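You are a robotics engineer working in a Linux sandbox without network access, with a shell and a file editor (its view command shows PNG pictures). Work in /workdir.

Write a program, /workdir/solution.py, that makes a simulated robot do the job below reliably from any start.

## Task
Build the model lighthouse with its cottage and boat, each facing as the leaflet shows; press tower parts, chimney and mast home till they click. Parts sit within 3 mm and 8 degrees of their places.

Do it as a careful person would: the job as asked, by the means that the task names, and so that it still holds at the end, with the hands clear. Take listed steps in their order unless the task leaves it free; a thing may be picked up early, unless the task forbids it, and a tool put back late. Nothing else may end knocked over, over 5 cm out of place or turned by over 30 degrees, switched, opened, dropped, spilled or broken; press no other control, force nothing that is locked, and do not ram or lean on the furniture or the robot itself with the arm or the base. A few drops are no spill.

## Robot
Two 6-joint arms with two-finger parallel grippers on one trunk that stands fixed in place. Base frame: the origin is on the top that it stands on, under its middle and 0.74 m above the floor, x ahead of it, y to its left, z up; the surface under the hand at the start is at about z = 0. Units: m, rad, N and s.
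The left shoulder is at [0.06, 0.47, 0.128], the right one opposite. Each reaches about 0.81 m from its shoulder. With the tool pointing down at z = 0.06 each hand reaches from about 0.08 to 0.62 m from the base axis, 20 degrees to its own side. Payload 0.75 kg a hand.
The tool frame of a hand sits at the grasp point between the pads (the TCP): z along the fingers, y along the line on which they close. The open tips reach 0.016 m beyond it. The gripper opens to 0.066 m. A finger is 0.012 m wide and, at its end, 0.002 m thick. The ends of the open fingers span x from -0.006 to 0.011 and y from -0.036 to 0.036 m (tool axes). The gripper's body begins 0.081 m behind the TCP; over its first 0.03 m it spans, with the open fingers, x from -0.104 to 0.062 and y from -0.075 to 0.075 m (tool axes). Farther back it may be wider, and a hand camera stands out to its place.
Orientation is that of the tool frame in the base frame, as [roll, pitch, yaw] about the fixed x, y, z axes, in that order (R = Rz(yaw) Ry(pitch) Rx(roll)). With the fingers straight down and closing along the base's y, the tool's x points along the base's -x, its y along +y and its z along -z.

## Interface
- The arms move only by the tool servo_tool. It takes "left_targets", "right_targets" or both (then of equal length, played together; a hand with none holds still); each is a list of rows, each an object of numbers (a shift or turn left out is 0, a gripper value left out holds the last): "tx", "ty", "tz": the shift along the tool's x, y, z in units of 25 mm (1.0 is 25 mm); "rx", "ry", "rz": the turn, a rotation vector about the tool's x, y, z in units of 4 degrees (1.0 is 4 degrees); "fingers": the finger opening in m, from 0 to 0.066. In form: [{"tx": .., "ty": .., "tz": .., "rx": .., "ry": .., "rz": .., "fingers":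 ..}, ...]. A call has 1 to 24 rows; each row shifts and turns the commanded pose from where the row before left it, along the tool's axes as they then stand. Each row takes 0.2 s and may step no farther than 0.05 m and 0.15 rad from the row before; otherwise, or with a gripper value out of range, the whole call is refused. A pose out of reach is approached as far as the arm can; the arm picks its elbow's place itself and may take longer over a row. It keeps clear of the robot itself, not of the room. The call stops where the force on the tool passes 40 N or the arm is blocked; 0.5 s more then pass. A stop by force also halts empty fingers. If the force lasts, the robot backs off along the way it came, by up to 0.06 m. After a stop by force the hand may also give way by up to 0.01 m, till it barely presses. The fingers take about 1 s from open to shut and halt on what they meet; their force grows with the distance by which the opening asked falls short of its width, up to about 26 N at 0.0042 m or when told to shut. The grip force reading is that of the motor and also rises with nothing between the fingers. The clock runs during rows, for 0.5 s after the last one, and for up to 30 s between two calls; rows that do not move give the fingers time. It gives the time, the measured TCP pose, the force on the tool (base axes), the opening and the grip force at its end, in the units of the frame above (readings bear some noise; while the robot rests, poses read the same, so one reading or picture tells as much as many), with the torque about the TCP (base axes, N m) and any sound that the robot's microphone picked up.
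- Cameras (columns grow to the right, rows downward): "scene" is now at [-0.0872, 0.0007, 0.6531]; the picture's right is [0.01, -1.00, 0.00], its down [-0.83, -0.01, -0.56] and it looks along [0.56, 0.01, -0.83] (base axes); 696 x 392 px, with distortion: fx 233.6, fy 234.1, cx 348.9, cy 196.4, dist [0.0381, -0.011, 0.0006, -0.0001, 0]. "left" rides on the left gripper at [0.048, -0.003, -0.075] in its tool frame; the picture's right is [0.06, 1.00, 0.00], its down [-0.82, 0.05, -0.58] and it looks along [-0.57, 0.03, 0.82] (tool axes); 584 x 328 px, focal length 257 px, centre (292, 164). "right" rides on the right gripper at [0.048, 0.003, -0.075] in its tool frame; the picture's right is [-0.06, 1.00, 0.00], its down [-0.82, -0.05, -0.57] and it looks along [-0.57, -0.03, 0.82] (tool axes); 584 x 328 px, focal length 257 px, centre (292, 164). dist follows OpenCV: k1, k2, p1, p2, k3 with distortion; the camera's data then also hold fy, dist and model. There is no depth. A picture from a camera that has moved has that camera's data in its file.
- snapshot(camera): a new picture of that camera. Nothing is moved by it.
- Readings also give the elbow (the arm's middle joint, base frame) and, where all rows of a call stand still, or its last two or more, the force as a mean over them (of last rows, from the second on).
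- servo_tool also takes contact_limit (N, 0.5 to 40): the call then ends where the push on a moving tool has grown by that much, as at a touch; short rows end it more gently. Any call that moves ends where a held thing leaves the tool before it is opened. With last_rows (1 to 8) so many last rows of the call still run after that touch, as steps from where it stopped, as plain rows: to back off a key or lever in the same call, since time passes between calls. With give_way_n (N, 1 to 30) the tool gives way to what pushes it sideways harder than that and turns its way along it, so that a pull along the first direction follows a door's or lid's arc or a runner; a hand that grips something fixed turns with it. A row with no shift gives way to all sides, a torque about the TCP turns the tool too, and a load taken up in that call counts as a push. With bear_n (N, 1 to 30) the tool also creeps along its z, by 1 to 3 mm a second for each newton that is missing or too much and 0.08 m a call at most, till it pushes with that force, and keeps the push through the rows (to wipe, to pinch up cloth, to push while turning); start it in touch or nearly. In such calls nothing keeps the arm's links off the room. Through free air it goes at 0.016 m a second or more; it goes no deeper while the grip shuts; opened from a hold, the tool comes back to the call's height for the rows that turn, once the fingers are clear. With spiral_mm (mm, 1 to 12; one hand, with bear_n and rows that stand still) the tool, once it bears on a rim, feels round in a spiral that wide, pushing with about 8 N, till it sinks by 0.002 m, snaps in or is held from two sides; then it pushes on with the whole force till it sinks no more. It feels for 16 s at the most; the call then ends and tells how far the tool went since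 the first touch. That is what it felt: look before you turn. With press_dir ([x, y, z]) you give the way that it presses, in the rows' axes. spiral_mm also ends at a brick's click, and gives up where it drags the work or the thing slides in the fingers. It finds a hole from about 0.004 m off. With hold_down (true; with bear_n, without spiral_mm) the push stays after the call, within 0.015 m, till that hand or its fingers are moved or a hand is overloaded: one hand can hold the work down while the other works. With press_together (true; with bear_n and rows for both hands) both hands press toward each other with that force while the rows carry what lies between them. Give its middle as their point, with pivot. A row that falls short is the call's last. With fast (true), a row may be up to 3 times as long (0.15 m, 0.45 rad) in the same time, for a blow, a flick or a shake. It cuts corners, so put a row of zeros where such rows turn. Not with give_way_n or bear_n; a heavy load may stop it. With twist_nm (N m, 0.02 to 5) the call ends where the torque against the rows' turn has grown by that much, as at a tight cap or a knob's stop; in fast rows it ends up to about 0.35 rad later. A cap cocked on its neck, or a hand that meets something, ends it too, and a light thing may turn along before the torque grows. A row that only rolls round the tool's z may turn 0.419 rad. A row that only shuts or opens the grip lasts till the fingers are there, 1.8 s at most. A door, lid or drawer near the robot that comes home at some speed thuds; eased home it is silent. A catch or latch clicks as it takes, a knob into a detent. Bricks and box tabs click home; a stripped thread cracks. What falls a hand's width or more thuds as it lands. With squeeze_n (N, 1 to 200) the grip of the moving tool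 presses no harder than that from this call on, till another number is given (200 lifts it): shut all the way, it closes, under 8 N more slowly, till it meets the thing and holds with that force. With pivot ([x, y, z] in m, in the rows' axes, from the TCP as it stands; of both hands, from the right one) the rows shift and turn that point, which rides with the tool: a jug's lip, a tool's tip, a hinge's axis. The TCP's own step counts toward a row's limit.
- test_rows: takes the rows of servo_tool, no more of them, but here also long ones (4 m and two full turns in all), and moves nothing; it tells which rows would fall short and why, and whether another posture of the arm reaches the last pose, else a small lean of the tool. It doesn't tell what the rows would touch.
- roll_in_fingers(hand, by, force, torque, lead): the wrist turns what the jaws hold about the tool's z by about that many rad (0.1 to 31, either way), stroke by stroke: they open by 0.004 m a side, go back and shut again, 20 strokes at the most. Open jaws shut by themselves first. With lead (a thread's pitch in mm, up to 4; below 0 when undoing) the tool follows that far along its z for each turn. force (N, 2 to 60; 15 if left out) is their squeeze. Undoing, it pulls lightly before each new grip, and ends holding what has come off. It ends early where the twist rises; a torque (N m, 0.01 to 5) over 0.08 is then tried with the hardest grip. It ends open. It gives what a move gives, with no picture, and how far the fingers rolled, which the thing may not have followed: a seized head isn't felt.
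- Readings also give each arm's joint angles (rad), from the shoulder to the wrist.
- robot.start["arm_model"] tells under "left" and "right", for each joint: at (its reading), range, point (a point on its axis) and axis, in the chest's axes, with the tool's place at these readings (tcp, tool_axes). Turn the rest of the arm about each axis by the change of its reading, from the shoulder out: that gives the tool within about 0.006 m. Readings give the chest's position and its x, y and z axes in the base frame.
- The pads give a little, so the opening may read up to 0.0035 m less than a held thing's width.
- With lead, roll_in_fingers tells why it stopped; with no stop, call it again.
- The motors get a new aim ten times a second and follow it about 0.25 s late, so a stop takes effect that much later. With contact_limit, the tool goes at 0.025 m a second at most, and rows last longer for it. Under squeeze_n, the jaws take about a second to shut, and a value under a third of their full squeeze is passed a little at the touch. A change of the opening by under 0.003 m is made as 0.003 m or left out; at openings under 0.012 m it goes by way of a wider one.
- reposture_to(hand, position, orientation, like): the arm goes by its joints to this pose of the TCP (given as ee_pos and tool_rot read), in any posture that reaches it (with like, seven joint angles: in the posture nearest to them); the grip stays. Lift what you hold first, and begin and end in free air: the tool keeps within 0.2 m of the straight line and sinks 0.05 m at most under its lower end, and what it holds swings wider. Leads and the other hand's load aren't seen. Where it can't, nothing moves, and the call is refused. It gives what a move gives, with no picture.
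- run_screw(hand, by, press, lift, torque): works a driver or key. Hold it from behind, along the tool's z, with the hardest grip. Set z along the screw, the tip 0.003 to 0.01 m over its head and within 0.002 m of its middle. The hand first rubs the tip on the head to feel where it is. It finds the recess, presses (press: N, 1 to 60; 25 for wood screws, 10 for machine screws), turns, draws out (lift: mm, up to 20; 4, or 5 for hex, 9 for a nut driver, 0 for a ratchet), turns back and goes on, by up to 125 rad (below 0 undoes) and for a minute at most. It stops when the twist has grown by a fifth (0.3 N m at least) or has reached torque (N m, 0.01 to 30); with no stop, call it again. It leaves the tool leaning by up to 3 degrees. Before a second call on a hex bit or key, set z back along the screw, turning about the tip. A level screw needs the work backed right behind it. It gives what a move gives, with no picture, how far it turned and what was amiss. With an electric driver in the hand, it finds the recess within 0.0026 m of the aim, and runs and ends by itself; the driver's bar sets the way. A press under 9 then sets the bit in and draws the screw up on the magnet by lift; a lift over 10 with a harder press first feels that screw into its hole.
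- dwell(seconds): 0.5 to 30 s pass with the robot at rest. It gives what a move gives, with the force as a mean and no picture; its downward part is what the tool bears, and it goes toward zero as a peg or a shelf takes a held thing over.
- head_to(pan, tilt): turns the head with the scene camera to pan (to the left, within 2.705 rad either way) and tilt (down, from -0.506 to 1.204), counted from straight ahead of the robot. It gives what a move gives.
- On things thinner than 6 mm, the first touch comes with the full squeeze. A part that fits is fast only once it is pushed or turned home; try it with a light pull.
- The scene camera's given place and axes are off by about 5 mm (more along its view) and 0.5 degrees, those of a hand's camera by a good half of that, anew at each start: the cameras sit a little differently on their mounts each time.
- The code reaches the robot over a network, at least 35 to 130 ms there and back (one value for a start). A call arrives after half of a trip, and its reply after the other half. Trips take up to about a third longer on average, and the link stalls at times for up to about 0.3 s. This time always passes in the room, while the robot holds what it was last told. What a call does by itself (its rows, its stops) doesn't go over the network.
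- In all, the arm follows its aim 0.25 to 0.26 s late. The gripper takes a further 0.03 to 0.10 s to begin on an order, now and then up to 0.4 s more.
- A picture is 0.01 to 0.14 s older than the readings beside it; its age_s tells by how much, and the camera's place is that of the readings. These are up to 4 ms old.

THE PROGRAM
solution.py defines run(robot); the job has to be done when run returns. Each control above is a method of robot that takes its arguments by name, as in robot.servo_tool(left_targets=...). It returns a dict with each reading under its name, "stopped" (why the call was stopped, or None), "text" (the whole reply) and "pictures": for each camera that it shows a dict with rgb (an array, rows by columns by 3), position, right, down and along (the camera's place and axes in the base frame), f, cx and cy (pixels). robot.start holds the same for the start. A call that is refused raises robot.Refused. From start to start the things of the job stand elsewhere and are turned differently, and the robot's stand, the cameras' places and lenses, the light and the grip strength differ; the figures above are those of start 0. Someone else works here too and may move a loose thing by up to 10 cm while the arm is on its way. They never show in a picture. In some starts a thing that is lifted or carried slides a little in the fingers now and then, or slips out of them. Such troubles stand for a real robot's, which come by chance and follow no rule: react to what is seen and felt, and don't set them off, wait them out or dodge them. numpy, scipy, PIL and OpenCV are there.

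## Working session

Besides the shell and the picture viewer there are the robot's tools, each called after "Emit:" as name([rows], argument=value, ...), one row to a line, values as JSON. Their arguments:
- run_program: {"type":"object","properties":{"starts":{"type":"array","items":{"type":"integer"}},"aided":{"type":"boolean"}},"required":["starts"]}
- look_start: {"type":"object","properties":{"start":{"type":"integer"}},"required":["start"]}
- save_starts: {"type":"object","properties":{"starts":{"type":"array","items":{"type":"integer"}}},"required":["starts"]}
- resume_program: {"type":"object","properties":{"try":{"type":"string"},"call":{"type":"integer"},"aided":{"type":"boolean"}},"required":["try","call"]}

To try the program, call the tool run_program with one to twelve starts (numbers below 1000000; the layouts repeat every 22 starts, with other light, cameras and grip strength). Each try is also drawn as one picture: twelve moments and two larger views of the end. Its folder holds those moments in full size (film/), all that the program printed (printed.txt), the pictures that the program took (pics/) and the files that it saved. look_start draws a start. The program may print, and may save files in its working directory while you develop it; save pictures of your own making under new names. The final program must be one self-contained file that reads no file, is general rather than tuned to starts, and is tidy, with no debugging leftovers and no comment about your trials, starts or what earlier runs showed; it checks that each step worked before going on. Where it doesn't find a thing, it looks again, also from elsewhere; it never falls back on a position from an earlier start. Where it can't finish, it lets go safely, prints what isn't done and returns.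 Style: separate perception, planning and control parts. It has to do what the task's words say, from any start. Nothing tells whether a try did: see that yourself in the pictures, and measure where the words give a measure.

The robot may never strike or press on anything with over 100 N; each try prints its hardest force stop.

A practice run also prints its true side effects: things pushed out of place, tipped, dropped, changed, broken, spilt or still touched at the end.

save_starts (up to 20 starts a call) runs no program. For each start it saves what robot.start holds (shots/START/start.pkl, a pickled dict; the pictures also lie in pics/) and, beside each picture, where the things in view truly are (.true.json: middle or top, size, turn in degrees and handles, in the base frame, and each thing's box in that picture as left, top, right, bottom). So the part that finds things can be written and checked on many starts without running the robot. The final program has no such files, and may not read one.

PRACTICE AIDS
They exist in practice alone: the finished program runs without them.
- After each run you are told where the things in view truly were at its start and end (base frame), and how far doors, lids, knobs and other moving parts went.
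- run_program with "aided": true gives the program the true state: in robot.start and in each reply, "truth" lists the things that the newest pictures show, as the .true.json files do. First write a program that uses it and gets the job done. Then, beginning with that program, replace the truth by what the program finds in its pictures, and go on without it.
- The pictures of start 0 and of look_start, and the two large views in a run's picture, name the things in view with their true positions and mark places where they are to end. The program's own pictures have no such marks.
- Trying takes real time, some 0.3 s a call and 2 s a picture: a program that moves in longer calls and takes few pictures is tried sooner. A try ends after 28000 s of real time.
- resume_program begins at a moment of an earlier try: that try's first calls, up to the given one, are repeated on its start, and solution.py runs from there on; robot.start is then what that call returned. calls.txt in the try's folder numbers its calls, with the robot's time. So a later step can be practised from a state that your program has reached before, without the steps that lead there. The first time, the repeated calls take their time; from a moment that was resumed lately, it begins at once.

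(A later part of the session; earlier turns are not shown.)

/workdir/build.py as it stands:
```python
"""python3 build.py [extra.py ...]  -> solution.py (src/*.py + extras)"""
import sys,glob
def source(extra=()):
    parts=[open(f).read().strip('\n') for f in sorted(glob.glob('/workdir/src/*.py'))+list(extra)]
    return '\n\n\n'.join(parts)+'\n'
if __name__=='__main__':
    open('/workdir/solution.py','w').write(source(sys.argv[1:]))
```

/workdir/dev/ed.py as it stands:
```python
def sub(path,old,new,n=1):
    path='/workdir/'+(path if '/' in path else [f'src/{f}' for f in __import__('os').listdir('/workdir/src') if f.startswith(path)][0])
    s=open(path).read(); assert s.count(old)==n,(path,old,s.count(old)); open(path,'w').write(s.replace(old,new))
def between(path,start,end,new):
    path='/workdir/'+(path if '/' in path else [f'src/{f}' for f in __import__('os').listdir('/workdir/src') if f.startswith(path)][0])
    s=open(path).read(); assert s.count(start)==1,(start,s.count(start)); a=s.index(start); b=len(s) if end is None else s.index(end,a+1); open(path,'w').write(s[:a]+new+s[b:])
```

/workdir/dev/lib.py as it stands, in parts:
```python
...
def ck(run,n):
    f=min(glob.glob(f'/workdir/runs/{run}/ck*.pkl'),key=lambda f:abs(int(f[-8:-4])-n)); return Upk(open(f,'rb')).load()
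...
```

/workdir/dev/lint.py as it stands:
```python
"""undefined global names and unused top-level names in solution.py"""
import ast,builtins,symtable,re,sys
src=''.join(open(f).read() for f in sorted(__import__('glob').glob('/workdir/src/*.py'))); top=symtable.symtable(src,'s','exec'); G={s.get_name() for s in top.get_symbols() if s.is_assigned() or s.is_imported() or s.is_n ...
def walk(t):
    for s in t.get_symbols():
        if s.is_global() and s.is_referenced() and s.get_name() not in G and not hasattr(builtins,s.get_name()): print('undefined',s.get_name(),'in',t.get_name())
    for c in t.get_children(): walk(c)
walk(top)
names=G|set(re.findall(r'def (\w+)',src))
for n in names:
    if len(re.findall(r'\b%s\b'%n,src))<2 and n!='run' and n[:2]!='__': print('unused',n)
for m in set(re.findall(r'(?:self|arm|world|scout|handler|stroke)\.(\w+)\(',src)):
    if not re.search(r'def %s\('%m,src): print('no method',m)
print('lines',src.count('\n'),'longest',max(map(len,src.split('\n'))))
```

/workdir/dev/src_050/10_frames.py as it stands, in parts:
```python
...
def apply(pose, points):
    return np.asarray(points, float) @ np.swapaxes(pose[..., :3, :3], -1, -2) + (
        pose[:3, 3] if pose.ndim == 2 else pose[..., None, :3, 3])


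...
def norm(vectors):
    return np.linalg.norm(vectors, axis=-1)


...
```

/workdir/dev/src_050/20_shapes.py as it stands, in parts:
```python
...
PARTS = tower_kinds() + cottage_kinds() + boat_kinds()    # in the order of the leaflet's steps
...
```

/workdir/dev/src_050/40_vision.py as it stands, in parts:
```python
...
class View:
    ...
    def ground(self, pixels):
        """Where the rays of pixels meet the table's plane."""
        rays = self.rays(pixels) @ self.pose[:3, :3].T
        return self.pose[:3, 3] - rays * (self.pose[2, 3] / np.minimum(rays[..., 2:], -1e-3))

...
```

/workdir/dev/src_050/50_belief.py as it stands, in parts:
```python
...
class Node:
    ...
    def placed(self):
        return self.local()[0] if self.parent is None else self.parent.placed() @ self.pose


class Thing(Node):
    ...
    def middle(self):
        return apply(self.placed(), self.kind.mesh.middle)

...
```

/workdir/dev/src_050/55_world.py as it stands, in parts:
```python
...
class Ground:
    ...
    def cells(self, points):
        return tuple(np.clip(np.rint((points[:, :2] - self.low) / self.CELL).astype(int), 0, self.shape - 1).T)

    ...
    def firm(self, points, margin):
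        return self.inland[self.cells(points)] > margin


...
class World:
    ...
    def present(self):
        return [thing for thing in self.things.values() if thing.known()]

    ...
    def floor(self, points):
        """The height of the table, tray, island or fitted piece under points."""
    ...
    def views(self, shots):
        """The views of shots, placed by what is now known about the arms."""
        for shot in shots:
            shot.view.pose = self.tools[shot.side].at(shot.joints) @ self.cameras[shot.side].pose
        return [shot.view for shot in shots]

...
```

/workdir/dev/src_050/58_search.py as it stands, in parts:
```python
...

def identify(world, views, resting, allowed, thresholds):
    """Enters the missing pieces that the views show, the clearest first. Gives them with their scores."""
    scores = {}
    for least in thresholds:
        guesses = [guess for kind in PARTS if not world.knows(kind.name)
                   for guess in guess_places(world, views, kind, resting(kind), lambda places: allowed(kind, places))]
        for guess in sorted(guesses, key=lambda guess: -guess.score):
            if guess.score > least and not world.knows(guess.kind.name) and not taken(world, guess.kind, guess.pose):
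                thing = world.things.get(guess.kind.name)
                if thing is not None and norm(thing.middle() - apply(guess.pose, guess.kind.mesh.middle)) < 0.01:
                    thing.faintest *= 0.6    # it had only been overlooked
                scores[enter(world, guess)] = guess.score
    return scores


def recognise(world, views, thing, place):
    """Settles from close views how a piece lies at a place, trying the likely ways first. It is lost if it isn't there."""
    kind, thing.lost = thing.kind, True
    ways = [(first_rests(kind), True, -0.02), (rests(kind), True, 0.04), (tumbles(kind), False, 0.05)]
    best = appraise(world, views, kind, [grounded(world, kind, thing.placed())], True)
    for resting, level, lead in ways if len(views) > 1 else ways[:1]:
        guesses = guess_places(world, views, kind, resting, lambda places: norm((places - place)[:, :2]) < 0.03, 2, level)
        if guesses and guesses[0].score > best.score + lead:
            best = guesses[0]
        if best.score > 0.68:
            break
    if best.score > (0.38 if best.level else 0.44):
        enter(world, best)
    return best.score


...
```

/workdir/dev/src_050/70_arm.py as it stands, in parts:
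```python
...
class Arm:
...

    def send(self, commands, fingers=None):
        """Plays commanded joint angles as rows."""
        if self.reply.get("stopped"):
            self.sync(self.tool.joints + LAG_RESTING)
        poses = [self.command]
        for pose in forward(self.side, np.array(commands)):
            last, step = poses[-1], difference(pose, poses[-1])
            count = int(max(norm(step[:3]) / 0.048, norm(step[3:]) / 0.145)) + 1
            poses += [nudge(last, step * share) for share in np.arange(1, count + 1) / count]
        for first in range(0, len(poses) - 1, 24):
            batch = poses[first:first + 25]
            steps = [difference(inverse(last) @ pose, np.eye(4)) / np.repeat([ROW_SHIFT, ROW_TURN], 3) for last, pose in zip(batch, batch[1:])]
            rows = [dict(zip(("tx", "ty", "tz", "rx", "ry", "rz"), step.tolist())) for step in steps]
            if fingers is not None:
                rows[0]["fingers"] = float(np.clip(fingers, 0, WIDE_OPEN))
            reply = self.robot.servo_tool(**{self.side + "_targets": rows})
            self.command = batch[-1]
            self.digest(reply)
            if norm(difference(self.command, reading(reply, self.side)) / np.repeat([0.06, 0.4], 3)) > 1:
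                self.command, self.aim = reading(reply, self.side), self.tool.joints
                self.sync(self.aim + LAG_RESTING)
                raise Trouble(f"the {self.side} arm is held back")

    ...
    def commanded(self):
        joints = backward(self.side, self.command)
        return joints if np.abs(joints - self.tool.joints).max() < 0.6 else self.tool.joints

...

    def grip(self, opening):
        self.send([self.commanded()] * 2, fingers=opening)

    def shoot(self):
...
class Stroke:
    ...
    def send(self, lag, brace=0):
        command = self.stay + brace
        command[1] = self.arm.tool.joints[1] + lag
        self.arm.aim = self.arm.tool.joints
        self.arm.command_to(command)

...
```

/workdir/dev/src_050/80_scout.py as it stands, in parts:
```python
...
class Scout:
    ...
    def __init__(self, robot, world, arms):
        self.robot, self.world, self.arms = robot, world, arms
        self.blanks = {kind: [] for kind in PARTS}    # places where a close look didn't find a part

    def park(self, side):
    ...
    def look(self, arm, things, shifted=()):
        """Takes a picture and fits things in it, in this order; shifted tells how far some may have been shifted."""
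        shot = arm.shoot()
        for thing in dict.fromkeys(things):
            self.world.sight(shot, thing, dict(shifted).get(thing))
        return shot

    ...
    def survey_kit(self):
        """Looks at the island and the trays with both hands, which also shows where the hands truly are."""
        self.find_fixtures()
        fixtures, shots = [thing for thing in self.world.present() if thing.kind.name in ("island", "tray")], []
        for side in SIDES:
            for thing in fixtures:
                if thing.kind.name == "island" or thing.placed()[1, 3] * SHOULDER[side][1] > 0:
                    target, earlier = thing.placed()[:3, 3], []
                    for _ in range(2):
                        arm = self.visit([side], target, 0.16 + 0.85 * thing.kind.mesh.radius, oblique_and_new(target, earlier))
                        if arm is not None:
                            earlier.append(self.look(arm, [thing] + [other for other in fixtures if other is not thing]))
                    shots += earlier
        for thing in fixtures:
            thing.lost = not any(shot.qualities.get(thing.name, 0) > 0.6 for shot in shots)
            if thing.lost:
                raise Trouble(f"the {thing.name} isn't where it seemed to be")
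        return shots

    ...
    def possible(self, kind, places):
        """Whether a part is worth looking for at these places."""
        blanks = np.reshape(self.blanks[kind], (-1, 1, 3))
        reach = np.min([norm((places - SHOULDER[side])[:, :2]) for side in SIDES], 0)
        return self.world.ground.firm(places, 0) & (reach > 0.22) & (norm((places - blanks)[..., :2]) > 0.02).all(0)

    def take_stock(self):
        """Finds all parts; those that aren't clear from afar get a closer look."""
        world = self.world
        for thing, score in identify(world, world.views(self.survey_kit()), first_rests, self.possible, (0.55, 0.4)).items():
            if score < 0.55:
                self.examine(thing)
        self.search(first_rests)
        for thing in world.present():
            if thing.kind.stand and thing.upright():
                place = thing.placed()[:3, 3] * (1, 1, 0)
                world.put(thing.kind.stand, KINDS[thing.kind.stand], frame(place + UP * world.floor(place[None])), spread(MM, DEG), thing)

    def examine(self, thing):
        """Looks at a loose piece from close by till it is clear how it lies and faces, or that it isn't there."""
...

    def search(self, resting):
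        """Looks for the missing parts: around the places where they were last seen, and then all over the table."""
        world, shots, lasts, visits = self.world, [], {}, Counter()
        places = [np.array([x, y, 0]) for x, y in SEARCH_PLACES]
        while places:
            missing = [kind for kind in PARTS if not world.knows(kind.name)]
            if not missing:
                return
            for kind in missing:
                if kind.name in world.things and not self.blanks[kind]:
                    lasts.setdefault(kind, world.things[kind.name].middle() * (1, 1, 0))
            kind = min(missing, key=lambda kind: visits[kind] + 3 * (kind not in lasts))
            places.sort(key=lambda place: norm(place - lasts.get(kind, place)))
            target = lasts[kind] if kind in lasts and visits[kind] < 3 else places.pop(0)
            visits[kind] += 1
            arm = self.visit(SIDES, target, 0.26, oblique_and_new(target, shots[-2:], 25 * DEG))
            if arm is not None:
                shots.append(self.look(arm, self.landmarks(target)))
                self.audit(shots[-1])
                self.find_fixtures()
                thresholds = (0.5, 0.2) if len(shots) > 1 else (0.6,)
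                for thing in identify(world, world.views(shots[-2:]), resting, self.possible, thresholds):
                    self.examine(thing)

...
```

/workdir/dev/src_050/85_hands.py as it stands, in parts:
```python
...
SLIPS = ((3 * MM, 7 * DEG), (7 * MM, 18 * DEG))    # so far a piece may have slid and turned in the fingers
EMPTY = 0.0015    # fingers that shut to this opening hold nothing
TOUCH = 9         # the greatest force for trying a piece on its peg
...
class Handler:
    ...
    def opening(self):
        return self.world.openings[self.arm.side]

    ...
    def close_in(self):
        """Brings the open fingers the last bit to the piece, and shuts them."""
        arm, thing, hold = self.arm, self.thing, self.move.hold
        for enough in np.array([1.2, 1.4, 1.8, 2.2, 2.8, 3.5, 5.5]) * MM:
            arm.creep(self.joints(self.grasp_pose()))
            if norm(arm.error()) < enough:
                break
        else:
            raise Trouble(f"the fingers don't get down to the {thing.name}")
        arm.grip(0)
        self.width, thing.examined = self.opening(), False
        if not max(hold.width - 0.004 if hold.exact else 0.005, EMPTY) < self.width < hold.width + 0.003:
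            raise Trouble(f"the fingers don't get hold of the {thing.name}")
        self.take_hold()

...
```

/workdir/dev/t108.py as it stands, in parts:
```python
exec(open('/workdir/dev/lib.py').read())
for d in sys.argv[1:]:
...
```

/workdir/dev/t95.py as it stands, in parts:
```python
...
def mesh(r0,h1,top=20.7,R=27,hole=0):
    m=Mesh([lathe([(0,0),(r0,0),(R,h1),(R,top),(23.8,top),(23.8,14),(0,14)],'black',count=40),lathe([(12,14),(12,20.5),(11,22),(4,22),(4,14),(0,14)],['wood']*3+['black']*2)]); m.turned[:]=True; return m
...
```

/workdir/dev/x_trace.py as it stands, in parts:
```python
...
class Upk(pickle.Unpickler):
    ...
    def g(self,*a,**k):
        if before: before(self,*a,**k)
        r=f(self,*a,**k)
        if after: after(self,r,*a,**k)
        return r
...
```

Emit:
resume_program(try="050_start169", call=132, aided=true)

```text
start 169: the program ran to its end; ended at 890 s after 383 calls; force stops 0; side effects: lh tray l is still touched; lh ring is still touched; picture: runs/054_start169/film.png
truly, at the start (base frame, m): model island middle [0.57, -0.06, 0.02], turned 90.0 degrees; model beacon middle [0.685, -0.344, 0.02], turned 87.0 degrees; model cottage middle [0.462, 0.169, 0.022], turned -70.0 degrees; cottage roof middle [0.471, 0.312, 0.023], turned -34.0 degrees; model fishing boat middle [0.574, 0.209, 0.018], turned -177.0 degrees; wheelhouse middle [0.492, 0.232, 0.014], turned -112.0 degrees; tower foot middle [0.495, -0.261, 0.028], turned 72.0 degrees; wide red tower ring middle [0.581, -0.421, 0.026], turned 87.0 degrees; wide white tower ring middle [0.685, -0.267, 0.026], turned 87.0 degrees; narrow red tower ring middle [0.581, -0.336, 0.026], turned 87.0 degrees; narrow white tower ring middle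 [0.681, -0.422, 0.026], turned 87.0 degrees; tower gallery middle [0.481, -0.416, 0.015], turned 87.0 degrees; lantern glass middle [0.486, -0.336, 0.023], turned 87.0 degrees; lantern dome middle [0.59, -0.257, 0.024], turned 87.0 degrees; model chimney middle [0.562, 0.079, 0.007], turned -42.0 degrees; model mast middle [0.69, 0.16, 0.036], turned 90.0 degrees
truly, at the end (base frame, m): model island middle [0.57, -0.06, 0.02], turned 90.0 degrees; model beacon middle [0.688, -0.342, 0.02], turned 87.0 degrees; model cottage middle [0.462, 0.169, 0.022], turned -70.0 degrees; cottage roof middle [0.471, 0.312, 0.023], turned -34.0 degrees; model fishing boat middle [0.574, 0.209, 0.018], turned -177.0 degrees; wheelhouse middle [0.492, 0.232, 0.014], turned -112.0 degrees; tower foot middle [0.551, -0.126, 0.054], turned 90.0 degrees; wide red tower ring middle [0.652, -0.417, 0.026], turned 61.0 degrees; wide white tower ring middle [0.687, -0.265, 0.026], turned 87.0 degrees; narrow red tower ring middle [0.583, -0.335, 0.026], turned 87.0 degrees; narrow white tower ring middle [0.696, -0.422, 0.026], turned 94.0 degrees; tower gallery middle [0.483, -0.415, 0.015], turned 87.0 degrees; lantern glass middle [0.488, -0.335, 0.023], turned 87.0 degrees; lantern dome middle [0.592, -0.255, 0.024], turned 87.0 degrees; model chimney middle [0.562, 0.079, 0.007], turned -42.0 degrees; model mast middle [0.69, 0.16, 0.036], turned 90.0 degrees
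gentle 100 op [0.0497 0.0499 0.0514] jump [0.    0.001 0.001] ring [0.624, -0.421, 0.026] [0.6163, -0.4253, 0.0215] 601.1
fast 91 EJECTED 0.0444 [0.652, -0.417, 0.026]
fast 91 op [0.0492 0.0494 0.0499] jump [0.    0.001 0.043] ring [0.652, -0.417, 0.026] [0.6321, -0.4213, 0.0213] 889.6
```

```bash
cd /workdir && cat > solution.py <<'EOF'
import numpy as np
def run(robot):
    def show(tag,r):
        T={t['name']:t for t in r.get('truth') or []}; t=next((v for k,v in T.items() if 'wide red' in k),None)
        print(tag,r['time'],'op',r['right_opening'],'f',r['right_finger_force'],r['right_ee_pos'],r['right_tool_rot'],t and (t['centre'],t['tilt']),r.get('stopped'),r.get('heard'))
        return r
    show('start',robot.start)
    show('narrow',robot.servo_tool(right_targets=[{'fingers':0.061},{}]))
    show('shut',robot.servo_tool(right_targets=[{'fingers':0},{}]))
EOF
```

```text
(no output)
```

Emit:
resume_program(try="050_start169", call=132, aided=true)

```text
start 169: the program ran to its end; ended at 245 s after 2 calls; force stops 0; side effects: lh ring is still touched; picture: runs/055_start169/film.png
truly, at the start (base frame, m): model island middle [0.57, -0.06, 0.02], turned 90.0 degrees; model beacon middle [0.685, -0.344, 0.02], turned 87.0 degrees; model cottage middle [0.462, 0.169, 0.022], turned -70.0 degrees; cottage roof middle [0.471, 0.312, 0.023], turned -34.0 degrees; model fishing boat middle [0.574, 0.209, 0.018], turned -177.0 degrees; wheelhouse middle [0.492, 0.232, 0.014], turned -112.0 degrees; tower foot middle [0.495, -0.261, 0.028], turned 72.0 degrees; wide red tower ring middle [0.581, -0.421, 0.026], turned 87.0 degrees; wide white tower ring middle [0.685, -0.267, 0.026], turned 87.0 degrees; narrow red tower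 ring middle [0.581, -0.336, 0.026], turned 87.0 degrees; narrow white tower ring middle [0.681, -0.422, 0.026], turned 87.0 degrees; tower gallery middle [0.481, -0.416, 0.015], turned 87.0 degrees; lantern glass middle [0.486, -0.336, 0.023], turned 87.0 degrees; lantern dome middle [0.59, -0.257, 0.024], turned 87.0 degrees; model chimney middle [0.562, 0.079, 0.007], turned -42.0 degrees; model mast middle [0.69, 0.16, 0.036], turned 90.0 degrees
truly, at the end (base frame, m): model island middle [0.57, -0.06, 0.02], turned 90.0 degrees; model beacon middle [0.685, -0.344, 0.02], turned 87.0 degrees; model cottage middle [0.462, 0.169, 0.022], turned -70.0 degrees; cottage roof middle [0.471, 0.312, 0.023], turned -34.0 degrees; model fishing boat middle [0.574, 0.209, 0.018], turned -177.0 degrees; wheelhouse middle [0.492, 0.232, 0.014], turned -112.0 degrees; tower foot middle [0.551, -0.126, 0.054], turned 90.0 degrees; wide red tower ring middle [0.581, -0.42, 0.026], turned 87.0 degrees; wide white tower ring middle [0.685, -0.267, 0.026], turned 87.0 degrees; narrow red tower ring middle [0.581, -0.336, 0.026], turned 87.0 degrees; narrow white tower ring middle [0.681, -0.422, 0.026], turned 87.0 degrees; tower gallery middle [0.481, -0.416, 0.015], turned 87.0 degrees; lantern glass middle [0.486, -0.336, 0.023], turned 87.0 degrees; lantern dome middle [0.59, -0.257, 0.024], turned 87.0 degrees; model chimney middle [0.562, 0.079, 0.007], turned -42.0 degrees; model mast middle [0.69, 0.16, 0.036], turned 90.0 degrees
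start 242.5 op 0.0646 f 0.1 [0.5819, -0.426, 0.0244] [3.102, 0.326, 3.122] ([0.581, -0.421, 0.026], 0) None None
narrow 243.4 op 0.0607 f 0.1 [0.582, -0.4245, 0.0234] [3.102, 0.325, 3.119] ([0.581, -0.421, 0.026], 0) None None
shut 244.6 op 0.0511 f 30.7 [0.5824, -0.4245, 0.0234] [3.103, 0.328, 3.124] ([0.581, -0.42, 0.026], 0) None None
```

```bash
cd /workdir/dev; export OMP_NUM_THREADS=1 OPENBLAS_NUM_THREADS=1; cat > /tmp/a.py <<'EOF'
exec(open('/workdir/dev/lib.py').read())
for d in sorted(glob.glob('/workdir/runs/04[26]*')+glob.glob('/workdir/runs/050*'),key=lambda d:int(d.split('start')[1])%22):
    w=ck(d.split('/')[-1],40).world; g=w.ground
    def edge(p,dv):
        P=np.array(p)+np.arange(0,.6,.005)[:,None]*dv; return P[(g.inland[g.cells(P)]<0).argmax()]@np.abs(dv)
    H=np.vstack([apply(t.placed(),t.kind.mesh.hull) for t in w.present() if t.kind.large])
    n=int(d.split('start')[1]); print(n%22,n,'far %.3f %.3f'%(edge((.5,.3),(1,0)),edge((.5,-.3),(1,0))),'left %.2f right %.2f'%(edge((.5,.2),(0,1)),edge((.5,-.2),(0,-1))),'large %.0f'%(g.inland[g.cells(H)].min()/MM))
EOF
python3 /tmp/a.py | paste - - | column -t
```

```text
bash: column: command not found
```

```bash
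cd /workdir/dev; export OMP_NUM_THREADS=1 OPENBLAS_NUM_THREADS=1; python3 /tmp/a.py | paste - -
```

```text
1 155 far 0.755 0.775 left 0.62 right -0.64 large 38	2 134 far 0.730 0.715 left 0.57 right -0.67 large 29
2 68 far 0.755 0.755 left 0.58 right -0.69 large 47	3 69 far 0.730 0.730 left 0.61 right -0.64 large 27
4 136 far 0.750 0.750 left 0.58 right -0.69 large 41	4 70 far 0.740 0.740 left 0.56 right -0.69 large 34
4 158 far 0.755 0.755 left 0.58 right -0.68 large 41	5 71 far 0.745 0.745 left 0.62 right -0.64 large 39
5 159 far 0.760 0.760 left 0.61 right -0.66 large 48	6 138 far 0.735 0.770 left 0.68 right -0.73 large 36
7 139 far 0.745 0.745 left 0.72 right -0.64 large 24	7 161 far 0.735 0.755 left 0.62 right -0.64 large 32
8 74 far 0.750 0.750 left 0.56 right -0.70 large 43	8 162 far 0.765 0.735 left 0.59 right -0.68 large 42
9 141 far 0.755 0.755 left 0.63 right -0.63 large 49	9 75 far 0.760 0.760 left 0.62 right -0.64 large 46
9 163 far 0.735 0.735 left 0.63 right -0.63 large 28	10 142 far 0.750 0.750 left 0.62 right -0.63 large 22
11 143 far 0.725 0.740 left 0.61 right -0.63 large 23	11 165 far 0.730 0.745 left 0.61 right -0.75 large 23
12 144 far 0.745 0.745 left 0.61 right -0.63 large 41	13 79 far 0.745 0.745 left 0.62 right -0.65 large 40
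13 167 far 0.745 0.745 left 0.62 right -0.76 large 45	14 80 far 0.760 0.760 left 0.62 right -0.64 large 39
15 147 far 0.780 0.780 left 0.20 right -0.68 large 28	15 81 far 0.815 0.815 left 0.59 right -0.67 large 54
15 169 far 0.805 0.790 left 0.57 right -0.68 large 36	16 148 far 0.765 0.765 left 0.57 right -0.69 large 53
17 149 far 0.755 0.755 left 0.58 right -0.70 large 46	18 84 far 0.755 0.755 left 0.67 right -0.60 large 44
18 172 far 0.740 0.740 left 0.67 right -0.60 large 35	19 151 far 0.765 0.765 left 0.62 right -0.64 large 54
20 86 far 0.735 0.765 left 0.65 right -0.74 large 18	20 174 far 0.745 0.760 left 0.68 right -0.57 large 30
21 87 far 0.780 0.780 left 0.65 right -0.65 large 72	21 175 far 0.755 0.755 left 0.62 right -0.64 large 48
```

```bash
cd /workdir/dev; export OMP_NUM_THREADS=1 OPENBLAS_NUM_THREADS=1; ls ../runs/050_start169 | grep ck; grep -m2 identified ../runs/050_start169/log.txt; cat > /tmp/a.py <<'EOF'
exec(open('/workdir/dev/lib.py').read())
for n in (40,):
    w=ck('050_start169',n).world; g=w.ground
    for t in w.present(): print(t.name,t.middle().round(3),'%.0f'%(g.inland[g.cells(t.middle()[None])][0]/MM),end=' | ')
EOF
python3 /tmp/a.py; echo; sed -n '80,200p' x_trace.py | cut -c1-200; python3 sm.py 050_start169 | sed -n '14,60p' | sed 's/[a-z]*@[0-9]*:\.[0-9]*!\?//g' | tr -s ' ' | cut -c1-100 | paste - - -
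```

```text
ck0039.pkl
ck0115.pkl
ck0141.pkl
  identified wheelhouse 0.73 wwr 0.72 foot 0.71 nwr 0.70 dome 0.68 nrr 0.66 wrr 0.65 roof 0.64 boat 0.64 beacon 0.56 mast 0.56 chimney 0.55 cottage 0.63 gallery 0.61 glass 0.55
  identified nrr 0.70 beacon 0.67 gallery 0.64
leaflet [ 0.241 -0.065  0.133] 555 | island [ 0.572 -0.063  0.02 ] 225 | first tray [0.593 0.227 0.006] 208 | second tray [ 0.585 -0.345  0.006] 203 | wheelhouse [0.495 0.23  0.014] 308 | wide white ring [ 0.686 -0.27   0.026] 105 | foot [ 0.495 -0.264  0.028] 295 | narrow white ring [ 0.681 -0.427  0.026] 106 | dome [ 0.59  -0.26   0.024] 200 | narrow red ring [ 0.579 -0.34   0.026] 208 | wide red ring [ 0.581 -0.426  0.026] 206 | roof [0.475 0.311 0.023] 264 | boat [0.577 0.207 0.017] 227 | beacon [ 0.686 -0.349  0.02 ] 103 | mast [0.464 0.573 0.032] -1 | chimney [0.565 0.079 0.006] 234 | cottage [0.465 0.166 0.021] 336 | gallery [ 0.481 -0.42   0.015] 256 | glass [ 0.484 -0.339  0.023] 303 | holder [ 0.686 -0.349  0.009] 103 | peg [0.464 0.573 0.004] -1 | 
wrap_method(Scout,'accept',before=lambda s,t:log('  accept',six(s.world.misfit(t)),'owed',s.world.undone(t)))
def ins(s,t): FOCUS[0]=t; log('==',SPY.n,'inspect',t.name)
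wrap_method(Scout,'inspect',before=ins,after=lambda s,r,t:log('  examined',t.examined,six(s.world.misfit(t))))
wrap_method(Stroke,'push',after=lambda s,r,f,b,*a:state(s.arm,('press%d' if sys._getframe(2).f_code.co_name=='press' else 'lower%d')%f))
wrap_method(Stroke,'lift',after=lambda s,r,f:state(s.arm,'lift'))
def ex(s,t,*a): FOCUS[0]=t; log('==',SPY.n,'examine',t.name,t.middle().round(3))
wrap_method(Scout,'examine',before=ex,after=lambda s,r,t,*a:log('  examined',t.examined,true_rel(s.world,t.name) if t.examined else ''))
def se(s,*a):
    m=[k.name for k in PARTS if not s.world.knows(k.name)]
    if m: log('==',SPY.n,'search',m)
wrap_method(Scout,'search',before=se)
wrap_method(Scout,'survey_table',before=lambda s:log('==',SPY.n,'survey_table'))
wrap_method(Job,'step',before=lambda j,k:checkpoint(j))
wrap_method(Job,'press_again',before=lambda j,t:log('==',SPY.n,'press again',t.name))
wrap_method(Scout,'review',before=lambda s:log('==',SPY.n,'review'))
_identify=identify
def identify(*a):
    r=_identify(*a); log('  identified',' '.join('%s %.2f'%(short(t.name),v) for t,v in r.items())); return r
_recognise=recognise
def recognise(w,v,t,p):
    r=_recognise(w,v,t,p); log('  recognised %.2f'%r,not t.lost); return r
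_facings=facings
def facings(*a):
    P,sc=_facings(*a); far=np.abs(wrap((np.arange(len(sc))-sc.argmax())*2*np.pi/len(sc)))>.22; log('  facings best',sc.argmax(),'margin %.0f'%-sc[far].max()); return P,sc
_init=Trouble.__init__
def init(self,*a): _init(self,*a); log('TROUBLE',SPY.n,str(self)[:200])
Trouble.__init__=init
if RESUME:
    def _resume(job,robot):
        job.__dict__.update(Upk(open('/workdir/runs/%s/ck%04d.pkl'%RESUME,'rb')).load().__dict__); SPY.n=RESUME[1]; job.prepare=lambda:job.__dict__.pop('prepare'); FIX and FIX(job)
    Job.__init__=_resume
if HOOK: HOOK()
_run=run
def run(robot):
    global SPY,T0
    SPY=Spy(robot); t=T0=time.time()
    try: _run(SPY)
    except Exception: log(traceback.format_exc()); print(traceback.format_exc()[-300:])
    finally:
        print('calls',SPY.n,'real %.0f'%(time.time()-t))
        if KEEP:
            b=pickle.dumps((SPY.start,SPY.log))
            for i in range(0,len(b),35000000): open('log.pk%02d'%(i//35000000),'wb').write(b[i:i+35000000])
 185 examine wrr 0.03 0.02 False 	 197 examine wrr 0.02 0.01 False 	 210 examine dome 0.75 True
 213 examine wwr 0.74 True	 216 examine wrr 0.00 0.00 False 	 230 examine glass 0.70 True
 233 examine wrr 0.03 0.02 False 	 246 examine wrr 0.04 0.03 False	 260 examine wrr 0.00 0.02 False
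 279 examine wrr 0.11 0.10 False	 301 examine wrr 0.10 0.16 False	 313 examine wrr 0.13 0.12 False
 330 examine wrr 0.00 0.03 False 	 346 examine mast 0.00 0.29 False	 355 examine wrr 0.00 0.00 False
 366 search ['wrr', 'mast'] 	 372 examine mast 0.87 True	 376 examine wrr 0.09 0.05 False
 391 examine wrr 0.01 0.00 False	 404 examine wrr 0.06 0.09 False	 419 examine wrr 0.02 0.10 False
 434 examine wrr 0.00 0.00 False	 452 examine wrr 0.19 0.19 False	 468 examine wrr 0.16 0.22 False
 482 examine wrr 0.15 0.26 False	 495 examine wrr 0.08 0.18 False	 512 examine wrr 0.06 0.06 False 
 529 examine wrr 0.04 0.11 False	 547 examine wrr 0.05 0.04 False 	 567 examine wrr 0.03 0.04 False 
 587 survey_table 	 598 examine wrr 0.02 0.03 False	
```

```bash
cd /workdir && cat > /tmp/e3.py <<'EOF'
from ed import *
sub('80','''        self.blanks = {kind: [] for kind in PARTS}    # places where a close look didn't find a part
''','''        self.blanks = defaultdict(list)     # places where a close look didn't find a part
        self.mirages = defaultdict(list)    # places where the fingers didn't
''')
sub('80','''    def take_stock(self):
        """Finds all parts; those that aren't clear from afar get a closer look."""
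        world = self.world
        for thing, score in identify(world, world.views(self.survey_kit()), first_rests, self.possible, (0.55, 0.4)).items():
            if score < 0.55:
                self.examine(thing)
        self.search(first_rests)
''','''    def likely(self, kind, places):
        """Leaves out the table's edge, where what is behind it can pass for a part, and where the fingers have twice met nothing."""
        empty = norm((places - np.reshape(self.mirages[kind], (-1, 1, 3)))[..., :2]) < 0.08
        return self.possible(kind, places) & self.world.ground.firm(places, 0.015) & (empty.sum(0) < 2)

    def take_stock(self):
        """Finds all parts; those that aren't clear from afar, or aren't on a tray, get a closer look."""
        world = self.world
        for thing, score in identify(world, world.views(self.survey_kit()), first_rests, self.likely, (0.55, 0.4)).items():
            if score < 0.55 or not world.floor(thing.middle()[None])[0]:
                self.examine(thing)
        self.search(first_rests, self.likely)
''')
sub('80','def search(self, resting):','def search(self, resting, allowed):')
sub('80','resting, self.possible, thresholds)','resting, allowed, thresholds)')
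sub('80','''        for _ in range(2):
            self.blanks = {kind: [] for kind in PARTS}
            self.search(rests)
''','''        for allowed in (self.likely, self.possible):
            self.blanks.clear()
            self.search(rests, allowed)
''')
sub('58','''    if best.score > (0.38 if best.level else 0.44):
''','''    if best.score > (0.38 if best.level else 0.44) and world.ground.firm(apply(best.pose, kind.mesh.middle)[None], 0)[0]:
''')
sub('85','''        arm.grip(0)
        self.width, thing.examined = self.opening(), False
''','''        arm.grip(*(opening for opening in hold.width + CLOSING if opening > 0.004), 0)
        self.width, thing.examined = self.opening(), False
        if self.width < EMPTY and thing.parent is None:
            self.scout.mirages[thing.kind].append(thing.middle())
            thing.lost = True
''')
sub('85','''EMPTY = 0.0015 ''','''CLOSING = np.array([5, 0.5, -4]) * MM              # the fingers pause so far from a piece's width, to meet it gently
EMPTY = 0.0015 ''')
sub('70','''    def send(self, commands, fingers=None):
        """Plays commanded joint angles as rows."""''','''    def send(self, commands, openings=()):
        """Plays commanded joint angles, and any openings of the fingers, as rows."""''')
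sub('70','''            if fingers is not None:
                rows[0]["fingers"] = float(np.clip(fingers, 0, WIDE_OPEN))
''','''            for row, opening in zip(rows, openings):
                row["fingers"] = float(np.clip(opening, 0, WIDE_OPEN))
''')
sub('70','''    def grip(self, opening):
        self.send([self.commanded()] * 2, fingers=opening)
''','''    def grip(self, *openings):
        self.send([self.commanded()] * (len(openings) + 1), openings)
''')
EOF
PYTHONPATH=dev python3 /tmp/e3.py; grep -n "fingers=" src/*.py; sed -n '/^KINDS\|^PARTS/,$p' src/20_shapes.py | head -70; sed -n 12,40p dev/t65.py | cut -c1-200
```

```text
PARTS = tower_kinds() + cottage_kinds() + boat_kinds()    # in the order of the leaflet's steps
KINDS = {kind.name: kind for kind in [island_kind(), *PARTS, *fixture_kinds()]}


def stack(kind):
    """The pieces from the island up to this one."""
    return [] if kind.on is None else stack(KINDS[kind.on]) + [kind]


def lying(kind, down):
    """The pose of a piece on the ground with this direction of its own pointing down."""
    rotation = turn(1, np.arccos(np.clip(-down[2], -1, 1))) @ turn(2, -np.arctan2(down[1], down[0]))
    return frame(-UP * (kind.mesh.hull @ rotation[2]).min(), rotation)


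def distinct(kind, downs, angle):
    """Those of the directions that lie at least an angle apart, allowing for the piece's symmetry."""
    kept = []
    for down in downs:
        if kind.lathed:
            down = np.array([np.hypot(*down[:2]), 0, -abs(down[2]) if kind.reversible else down[2]])
        alike = turn(2, np.arange(kind.fold) * 2 * np.pi / kind.fold) @ down
        if not kept or (alike @ np.transpose(kept)).max() < np.cos(angle):
            kept.append(down)
    return kept


@lru_cache
def rests(kind):
    """The poses in which a piece lies firmly on level ground, upright first."""
    hull = ConvexHull(kind.mesh.hull)
    cones = kind.mesh.hull[hull.simplices] - kind.mesh.middle
    volumes = np.abs(np.linalg.det(cones))
    points = kind.mesh.hull - kind.mesh.middle - volumes @ cones.sum(1) / 4 / volumes.sum()
    rocked = turn(2, np.arange(12) * 30 * DEG) @ turn(1, 16 * DEG) @ -UP
    downs = sorted(hull.equations[:, :3], key=lambda down: (points @ down).max())
    firm = [down for down in downs
            if (points @ (rocked @ lying(kind, down)[:3, :3]).T).max(0).min() > (points @ down).max() - 0.1 * MM]
    return [lying(kind, down) for down in distinct(kind, [-UP] + firm, 25 * DEG)]


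@lru_cache
def tumbles(kind):
    """Poses with every side down, as a piece has that leans on something."""
    heights = np.linspace(-1, 1, 400)
    downs = turn(2, np.arange(400) * 2.4)[:, :, 0] * np.sqrt(1 - heights ** 2)[:, None] + np.outer(heights, UP)
    return [shifted(lying(kind, down), UP * lift) for down in distinct(kind, downs, (15 if kind.lathed else 26) * DEG)
            for lift in (0, 7 * MM)]


def finger_hulls(opening):
    """Convex clouds of points in the tool frame that enclose what a hand's camera sees of its fingers."""
    wedge = [(-2.5, 0, 16), (7.5, 0, 16), (7.5, 1.5, 16), (25, 2, -60), (25, 27, -60), (-14, 2.5, -75), (-14, 90, -75)]
    bar = [(x, y, z) for x, z in ((26, -43), (32, -50), (20, -60)) for y in (6, 30)]
    return [(np.array(cloud) * MM + (0, opening / 2, 0)) * (1, side, 1) for cloud in (wedge, bar) for side in (1, -1)]
            if n=='snapshot' and k['camera'] in C and len(C[k['camera']])<25: View(r['pictures'][k['camera']],C[k['camera']]).tones()
    for t in job.world.things.values(): t.__dict__.setdefault('clarity',1.)
exec(open('/workdir/dev/x_trace.py').read()); KEEP=False
class Fake:
    start=ST; i=c
    class Refused(Exception): pass
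    def __getattr__(s,name):
        def call(**k):
            if LL[s.i][0]!=name or (name=='snapshot' and k!=LL[s.i][1]): raise SystemError('diverged at %d'%s.i)
            s.i+=1; return LL[s.i-1][2]
        return call
Job.wind_up=lambda s:0
exec(os.environ.get('X',''))
import contextlib
with contextlib.redirect_stdout(io.StringIO()): run(Fake())
print(''.join(l[:150].rstrip()+'\n' for l in open('log.txt') if l.split() and (l.split()[0] in('look','==','examined','sits','TROUBLE','recognised') or 'Error' in l.split()[0])))
```

```bash
cd /workdir && python3 build.py dev/x5.py && python3 dev/lint.py; wc -l src/*.py solution.py; cat dev/x5.py
```

```text
lines 2913 longest 145
    31 src/00_head.py
    70 src/10_frames.py
   329 src/20_shapes.py
    67 src/30_kin.py
   328 src/40_vision.py
   159 src/50_belief.py
   257 src/55_world.py
   248 src/58_search.py
   174 src/60_room.py
   329 src/64_holds.py
   168 src/70_arm.py
   262 src/80_scout.py
   331 src/85_hands.py
   160 src/90_job.py
  2943 solution.py
  5856 total
CAP=3000; CAP_S=12000
exec(open('/workdir/dev/x_trace.py').read())
```

```bash
cd /workdir && cat src/80_scout.py
```

```text
# ======================================================================================
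# Control: looking around
# ======================================================================================

HEAD_POSES = ((0, 0.9), (0.3, 0.75), (-0.3, 0.75), (0, 1.15), (0, 0.55))    # pan and tilt
SEARCH_PLACES = ((0.62, 0.25), (0.65, 0.05), (0.42, 0.3), (0.38, 0.05), (0.42, -0.3), (0.62, -0.3), (0.65, -0.1),
                 (0.5, 0.5), (0.25, 0.2), (0.25, -0.2), (0.5, -0.5))
STANDINGS = ((0.2, spread(1.5 * MM, 3 * DEG)), (1, spread(3 * MM, 7 * DEG)), (1, spread(6 * MM, 18 * DEG)))    # share of the peg's height, doubt
FACING_EVIDENCE = 800    # in pixels times log odds
PARKED = np.array([0.0, -0.25, 1.55, 0, 1.3, 0])


def oblique_and_new(target, shots, slant=35 * DEG, fronts=np.zeros((1, 3))):
    """Rates lines of sight: best are those at a slant, well apart from the earlier shots' and against the fronts."""
    earlier = np.reshape([shot.sight(target) for shot in shots], (-1, 3))

    def merit(sights):
        apart = np.arccos(np.clip(sights @ earlier.T, -1, 1)).min(1, initial=1.2)
        return 3 * apart - ((np.arccos(-sights[:, 2]) - slant) / (18 * DEG)) ** 2 + 9 * np.maximum(-sights @ fronts.T, 0).mean(1)
    return merit


class Scout:
    """Takes the cameras where they are needed, and keeps the world up to date."""

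    def __init__(self, robot, world, arms):
        self.robot, self.world, self.arms = robot, world, arms
        self.blanks = defaultdict(list)     # places where a close look didn't find a part
        self.mirages = defaultdict(list)    # places where the fingers didn't

    def park(self, side):
        if np.abs(self.arms[side].tool.joints - PARKED).max() > 0.15:
            self.arms[side].travel(PARKED)

    def call(self, side):
        """Gives an arm the table to itself."""
        if not self.world.held(OTHER[side]):
            self.park(OTHER[side])
        return self.arms[side]

    def overview(self, pan, tilt):
        self.world.hear(self.robot.head_to(pan=pan, tilt=tilt))
        return View(self.world.hear(self.robot.snapshot(camera="scene"))["pictures"]["scene"])

    def spot(self, view, kind, names, allowed):
        """Looks for large things of one kind in a picture of the whole table."""
        world = self.world
        for guess in [] if all(map(world.knows, names)) else guess_places(world, [view], kind, [np.eye(4)], allowed, len(names) + 1):
            wanted = [name for name in names if not world.knows(name)]
            if wanted and guess.score > 0.38 and not taken(world, kind, guess.pose):
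                world.put(wanted[0], kind, guess.pose, resting_doubt(kind, guess.pose, 10 * MM, 1.5 * DEG))
        return all(map(world.knows, names))

    def survey_table(self):
        """Finds the leaflet's stand, gets the arms out of the picture, and finds the island, the trays and any clutter."""
        world = self.world
        for pose in HEAD_POSES:
            if world.knows("leaflet") or self.spot(self.overview(*pose), KINDS["leaflet"], ["leaflet"], lambda places: places[:, 0] < 0.45):
                break
        for side in SIDES:
            self.park(side)
        for pose in HEAD_POSES:
            view = self.overview(*pose)
            if self.spot(view, KINDS["island"], ["island"], in_workspace):
                world.ground.survey(view, world.present(), world.things["island"].middle())
                complete = self.spot(view, KINDS["tray"], ["first tray", "second tray"], lambda places: world.ground.firm(places, 0.08))
                world.ground.survey(view, world.present(), world.things["island"].middle())
                if complete:
                    return
        if not world.knows("island"):
            raise Trouble("the island isn't to be seen")

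    def look(self, arm, things, shifted=()):
        """Takes a picture and fits things in it, in this order; shifted tells how far some may have been shifted."""
        shot = arm.shoot()
        for thing in dict.fromkeys(things):
            self.world.sight(shot, thing, dict(shifted).get(thing))
        return shot

    def visit(self, sides, target, distance, merit):
        """Takes a hand's camera to a view of a target; gives the arm, or None."""
        plan = plan_view(self.world, [side for side in sides if not self.world.held(side)], target, distance, merit)
        if plan is None:
            return None
        arm = self.call(plan[0])
        if self.world.openings[arm.side] < WIDE_OPEN - 0.004:
            arm.grip(WIDE_OPEN)
        with suppress(Trouble):
            arm.travel(plan[1])
            return arm
        return None

    def survey_kit(self):
        """Looks at the island and the trays with both hands, which also shows where the hands truly are."""
        self.find_fixtures()
        fixtures, shots = [thing for thing in self.world.present() if thing.kind.name in ("island", "tray")], []
        for side in SIDES:
            for thing in fixtures:
                if thing.kind.name == "island" or thing.placed()[1, 3] * SHOULDER[side][1] > 0:
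                    target, earlier = thing.placed()[:3, 3], []
                    for _ in range(2):
                        arm = self.visit([side], target, 0.16 + 0.85 * thing.kind.mesh.radius, oblique_and_new(target, earlier))
                        if arm is not None:
                            earlier.append(self.look(arm, [thing] + [other for other in fixtures if other is not thing]))
                    shots += earlier
        for thing in fixtures:
            thing.lost = not any(shot.qualities.get(thing.name, 0) > 0.6 for shot in shots)
            if thing.lost:
                raise Trouble(f"the {thing.name} isn't where it seemed to be")
        return shots

    def landmarks(self, place, but=None):
        """The known things around a place by which a camera can tell where it is, the island first."""
        things = [thing for thing in self.world.near(place, 0.13) if thing is not but and thing.kind.name != "leaflet"]
        return [self.world.things["island"]] + things[:7]

    def audit(self, shot):
        """Gives the things that matter which a shot should show, but doesn't. Loose ones are lost, fitted ones suspect."""
        gone = [thing for thing in shot.absent
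                if (thing.kind.on or thing.kind.large) and (thing.parent is None or (thing.home and not thing.kind.clicks))]
        for thing in gone:
            thing.lost, thing.suspect, thing.home = not thing.home, thing.home, False
        return gone

    def possible(self, kind, places):
        """Whether a part is worth looking for at these places."""
        blanks = np.reshape(self.blanks[kind], (-1, 1, 3))
        reach = np.min([norm((places - SHOULDER[side])[:, :2]) for side in SIDES], 0)
        return self.world.ground.firm(places, 0) & (reach > 0.22) & (norm((places - blanks)[..., :2]) > 0.02).all(0)

    def likely(self, kind, places):
        """Leaves out the table's edge, where what is behind it can pass for a part, and where the fingers have twice met nothing."""
        empty = norm((places - np.reshape(self.mirages[kind], (-1, 1, 3)))[..., :2]) < 0.08
        return self.possible(kind, places) & self.world.ground.firm(places, 0.015) & (empty.sum(0) < 2)

    def take_stock(self):
        """Finds all parts; those that aren't clear from afar, or aren't on a tray, get a closer look."""
        world = self.world
        for thing, score in identify(world, world.views(self.survey_kit()), first_rests, self.likely, (0.55, 0.4)).items():
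            if score < 0.55 or not world.floor(thing.middle()[None])[0]:
                self.examine(thing)
        self.search(first_rests, self.likely)
        for thing in world.present():
            if thing.kind.stand and thing.upright():
                place = thing.placed()[:3, 3] * (1, 1, 0)
                world.put(thing.kind.stand, KINDS[thing.kind.stand], frame(place + UP * world.floor(place[None])), spread(MM, DEG), thing)

    def examine(self, thing):
        """Looks at a loose piece from close by till it is clear how it lies and faces, or that it isn't there."""
        world, kind, shots, fronts, place = self.world, thing.kind, [], np.zeros((1, 3)), thing.middle()
        thing.faced = False
        for _ in range(6):
            arm = self.visit(SIDES, place, 0.15, oblique_and_new(place, shots, 40 * DEG, fronts))
            if arm is None:
                break
            shots.append(self.look(arm, self.landmarks(place, thing)))
            if len(shots) <= 2:
                score = recognise(world, world.views(shots), thing, place)
                if thing.lost or (len(shots) == 1 and (score < 0.6 or not thing.upright())):
                    continue
            elif thing.lost:
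                break
            if kind.facings > 1 and thing.upright():
                poses, scores = facings(world, world.views(shots), thing)
                likely = poses[scores > -FACING_EVIDENCE]
                thing.pose, fronts = poses[scores.argmax()], -likely[:, :3, 1]
                thing.faced = (likely[:, :3, 0] @ thing.pose[:3, 0]).min() > np.cos(12 * DEG)
            if (world.sight(shots[-1], thing) or 0) > GOOD_FIT and (thing.faced or kind.facings == 1 or not thing.upright()):
                break
        thing.lost |= not shots
        thing.examined = not thing.lost
        if thing.lost:
            self.blanks[kind].append(place)

    def inspect(self, thing):
        """Looks from two sides how a piece stands at its place. It is lost if it isn't there."""
        world, shots, place = self.world, [], self.world.own_seat(thing)[:3, 3]
        if world.clicked(thing):
            return world.reseat(thing, 0, STANDINGS[0][1])
        thing.lost, thing.suspect, thing.home = True, False, False
        for _ in range(2):
            arm = self.visit(SIDES, place, 0.17, oblique_and_new(place, shots, 60 * DEG))
            if arm is None:
                break
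            shots.append(self.look(arm, self.landmarks(place)))
            for height, doubt in STANDINGS if thing.lost else ():
                world.reseat(thing, height * thing.kind.depth * MM, doubt)
                thing.lost = (world.sight(shots[-1], thing) or 0) < GOOD_FIT
                if not thing.lost:
                    break
            else:
                world.sight(shots[-1], thing) if thing.known() else None
        if any(shot.qualities.get(thing.name, 1) < SURE_FIT for shot in shots):
            reconsider(world, world.views(shots), thing)
        thing.examined = not thing.lost

    def accept(self, thing):
        """Enters that a piece sits in its place."""
        world, support = self.world, self.world.things[thing.kind.on]
        play = (0.15 * DEG, 0.15 * DEG, 1.5 * DEG) if thing.kind.clicks else (0.3 * DEG, 0.3 * DEG, 3 * DEG)
        world.belief.measure(thing, support, world.own_seat(thing), np.linalg.inv(spread(0.3 * MM, play)))
        thing.home, thing.suspect = True, False

    def review(self):
        """Looks again at the pieces that no click holds. Those that have left their places become suspect."""
        world = self.world
        for root in [kind for kind in PARTS if kind.on == "island" and not kind.clicks]:
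            things = [thing for thing in world.fitted() if stack(thing.kind)[0] is root and not thing.kind.clicks]
            place = things[-1].middle()
            arm = self.visit(SIDES, place, 0.19, oblique_and_new(place, [], 50 * DEG))
            if arm is not None:
                shot = self.look(arm, self.landmarks(place) + things, dict.fromkeys(things, STANDINGS[1][1]))
                for thing in things:
                    if thing in shot.absent or not world.sits(thing):
                        thing.home, thing.suspect = False, True

    def search(self, resting, allowed):
        """Looks for the missing parts: around the places where they were last seen, and then all over the table."""
        world, shots, lasts, visits = self.world, [], {}, Counter()
        places = [np.array([x, y, 0]) for x, y in SEARCH_PLACES]
        while places:
            missing = [kind for kind in PARTS if not world.knows(kind.name)]
            if not missing:
                return
            for kind in missing:
                if kind.name in world.things and not self.blanks[kind]:
                    lasts.setdefault(kind, world.things[kind.name].middle() * (1, 1, 0))
            kind = min(missing, key=lambda kind: visits[kind] + 3 * (kind not in lasts))
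            places.sort(key=lambda place: norm(place - lasts.get(kind, place)))
            target = lasts[kind] if kind in lasts and visits[kind] < 3 else places.pop(0)
            visits[kind] += 1
            arm = self.visit(SIDES, target, 0.26, oblique_and_new(target, shots[-2:], 25 * DEG))
            if arm is not None:
                shots.append(self.look(arm, self.landmarks(target)))
                self.audit(shots[-1])
                self.find_fixtures()
                thresholds = (0.5, 0.2) if len(shots) > 1 else (0.6,)
                for thing in identify(world, world.views(shots[-2:]), resting, allowed, thresholds):
                    self.examine(thing)

    def find_fixtures(self):
        """Finds the island and the trays again if any of them has been moved."""
        moved = [thing for thing in self.world.things.values() if thing.lost and thing.kind.large]
        if moved:
            self.survey_table()
        for thing in moved:
            target, shots = thing.middle(), []
            for _ in range(2 * thing.known()):
                arm = self.visit(SIDES, target, 0.3, oblique_and_new(target, shots))
                if arm is not None:
                    shots.append(self.look(arm, [thing] + self.landmarks(target)))
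            if not thing.known():
                del self.world.things[thing.name]

    def find_missing(self):
        self.find_fixtures()
        for allowed in (self.likely, self.possible):
            self.blanks.clear()
            self.search(rests, allowed)
        for kind in PARTS:
            if not self.world.knows(kind.name):
                raise GiveUp(f"the {kind.name} isn't to be found")
```

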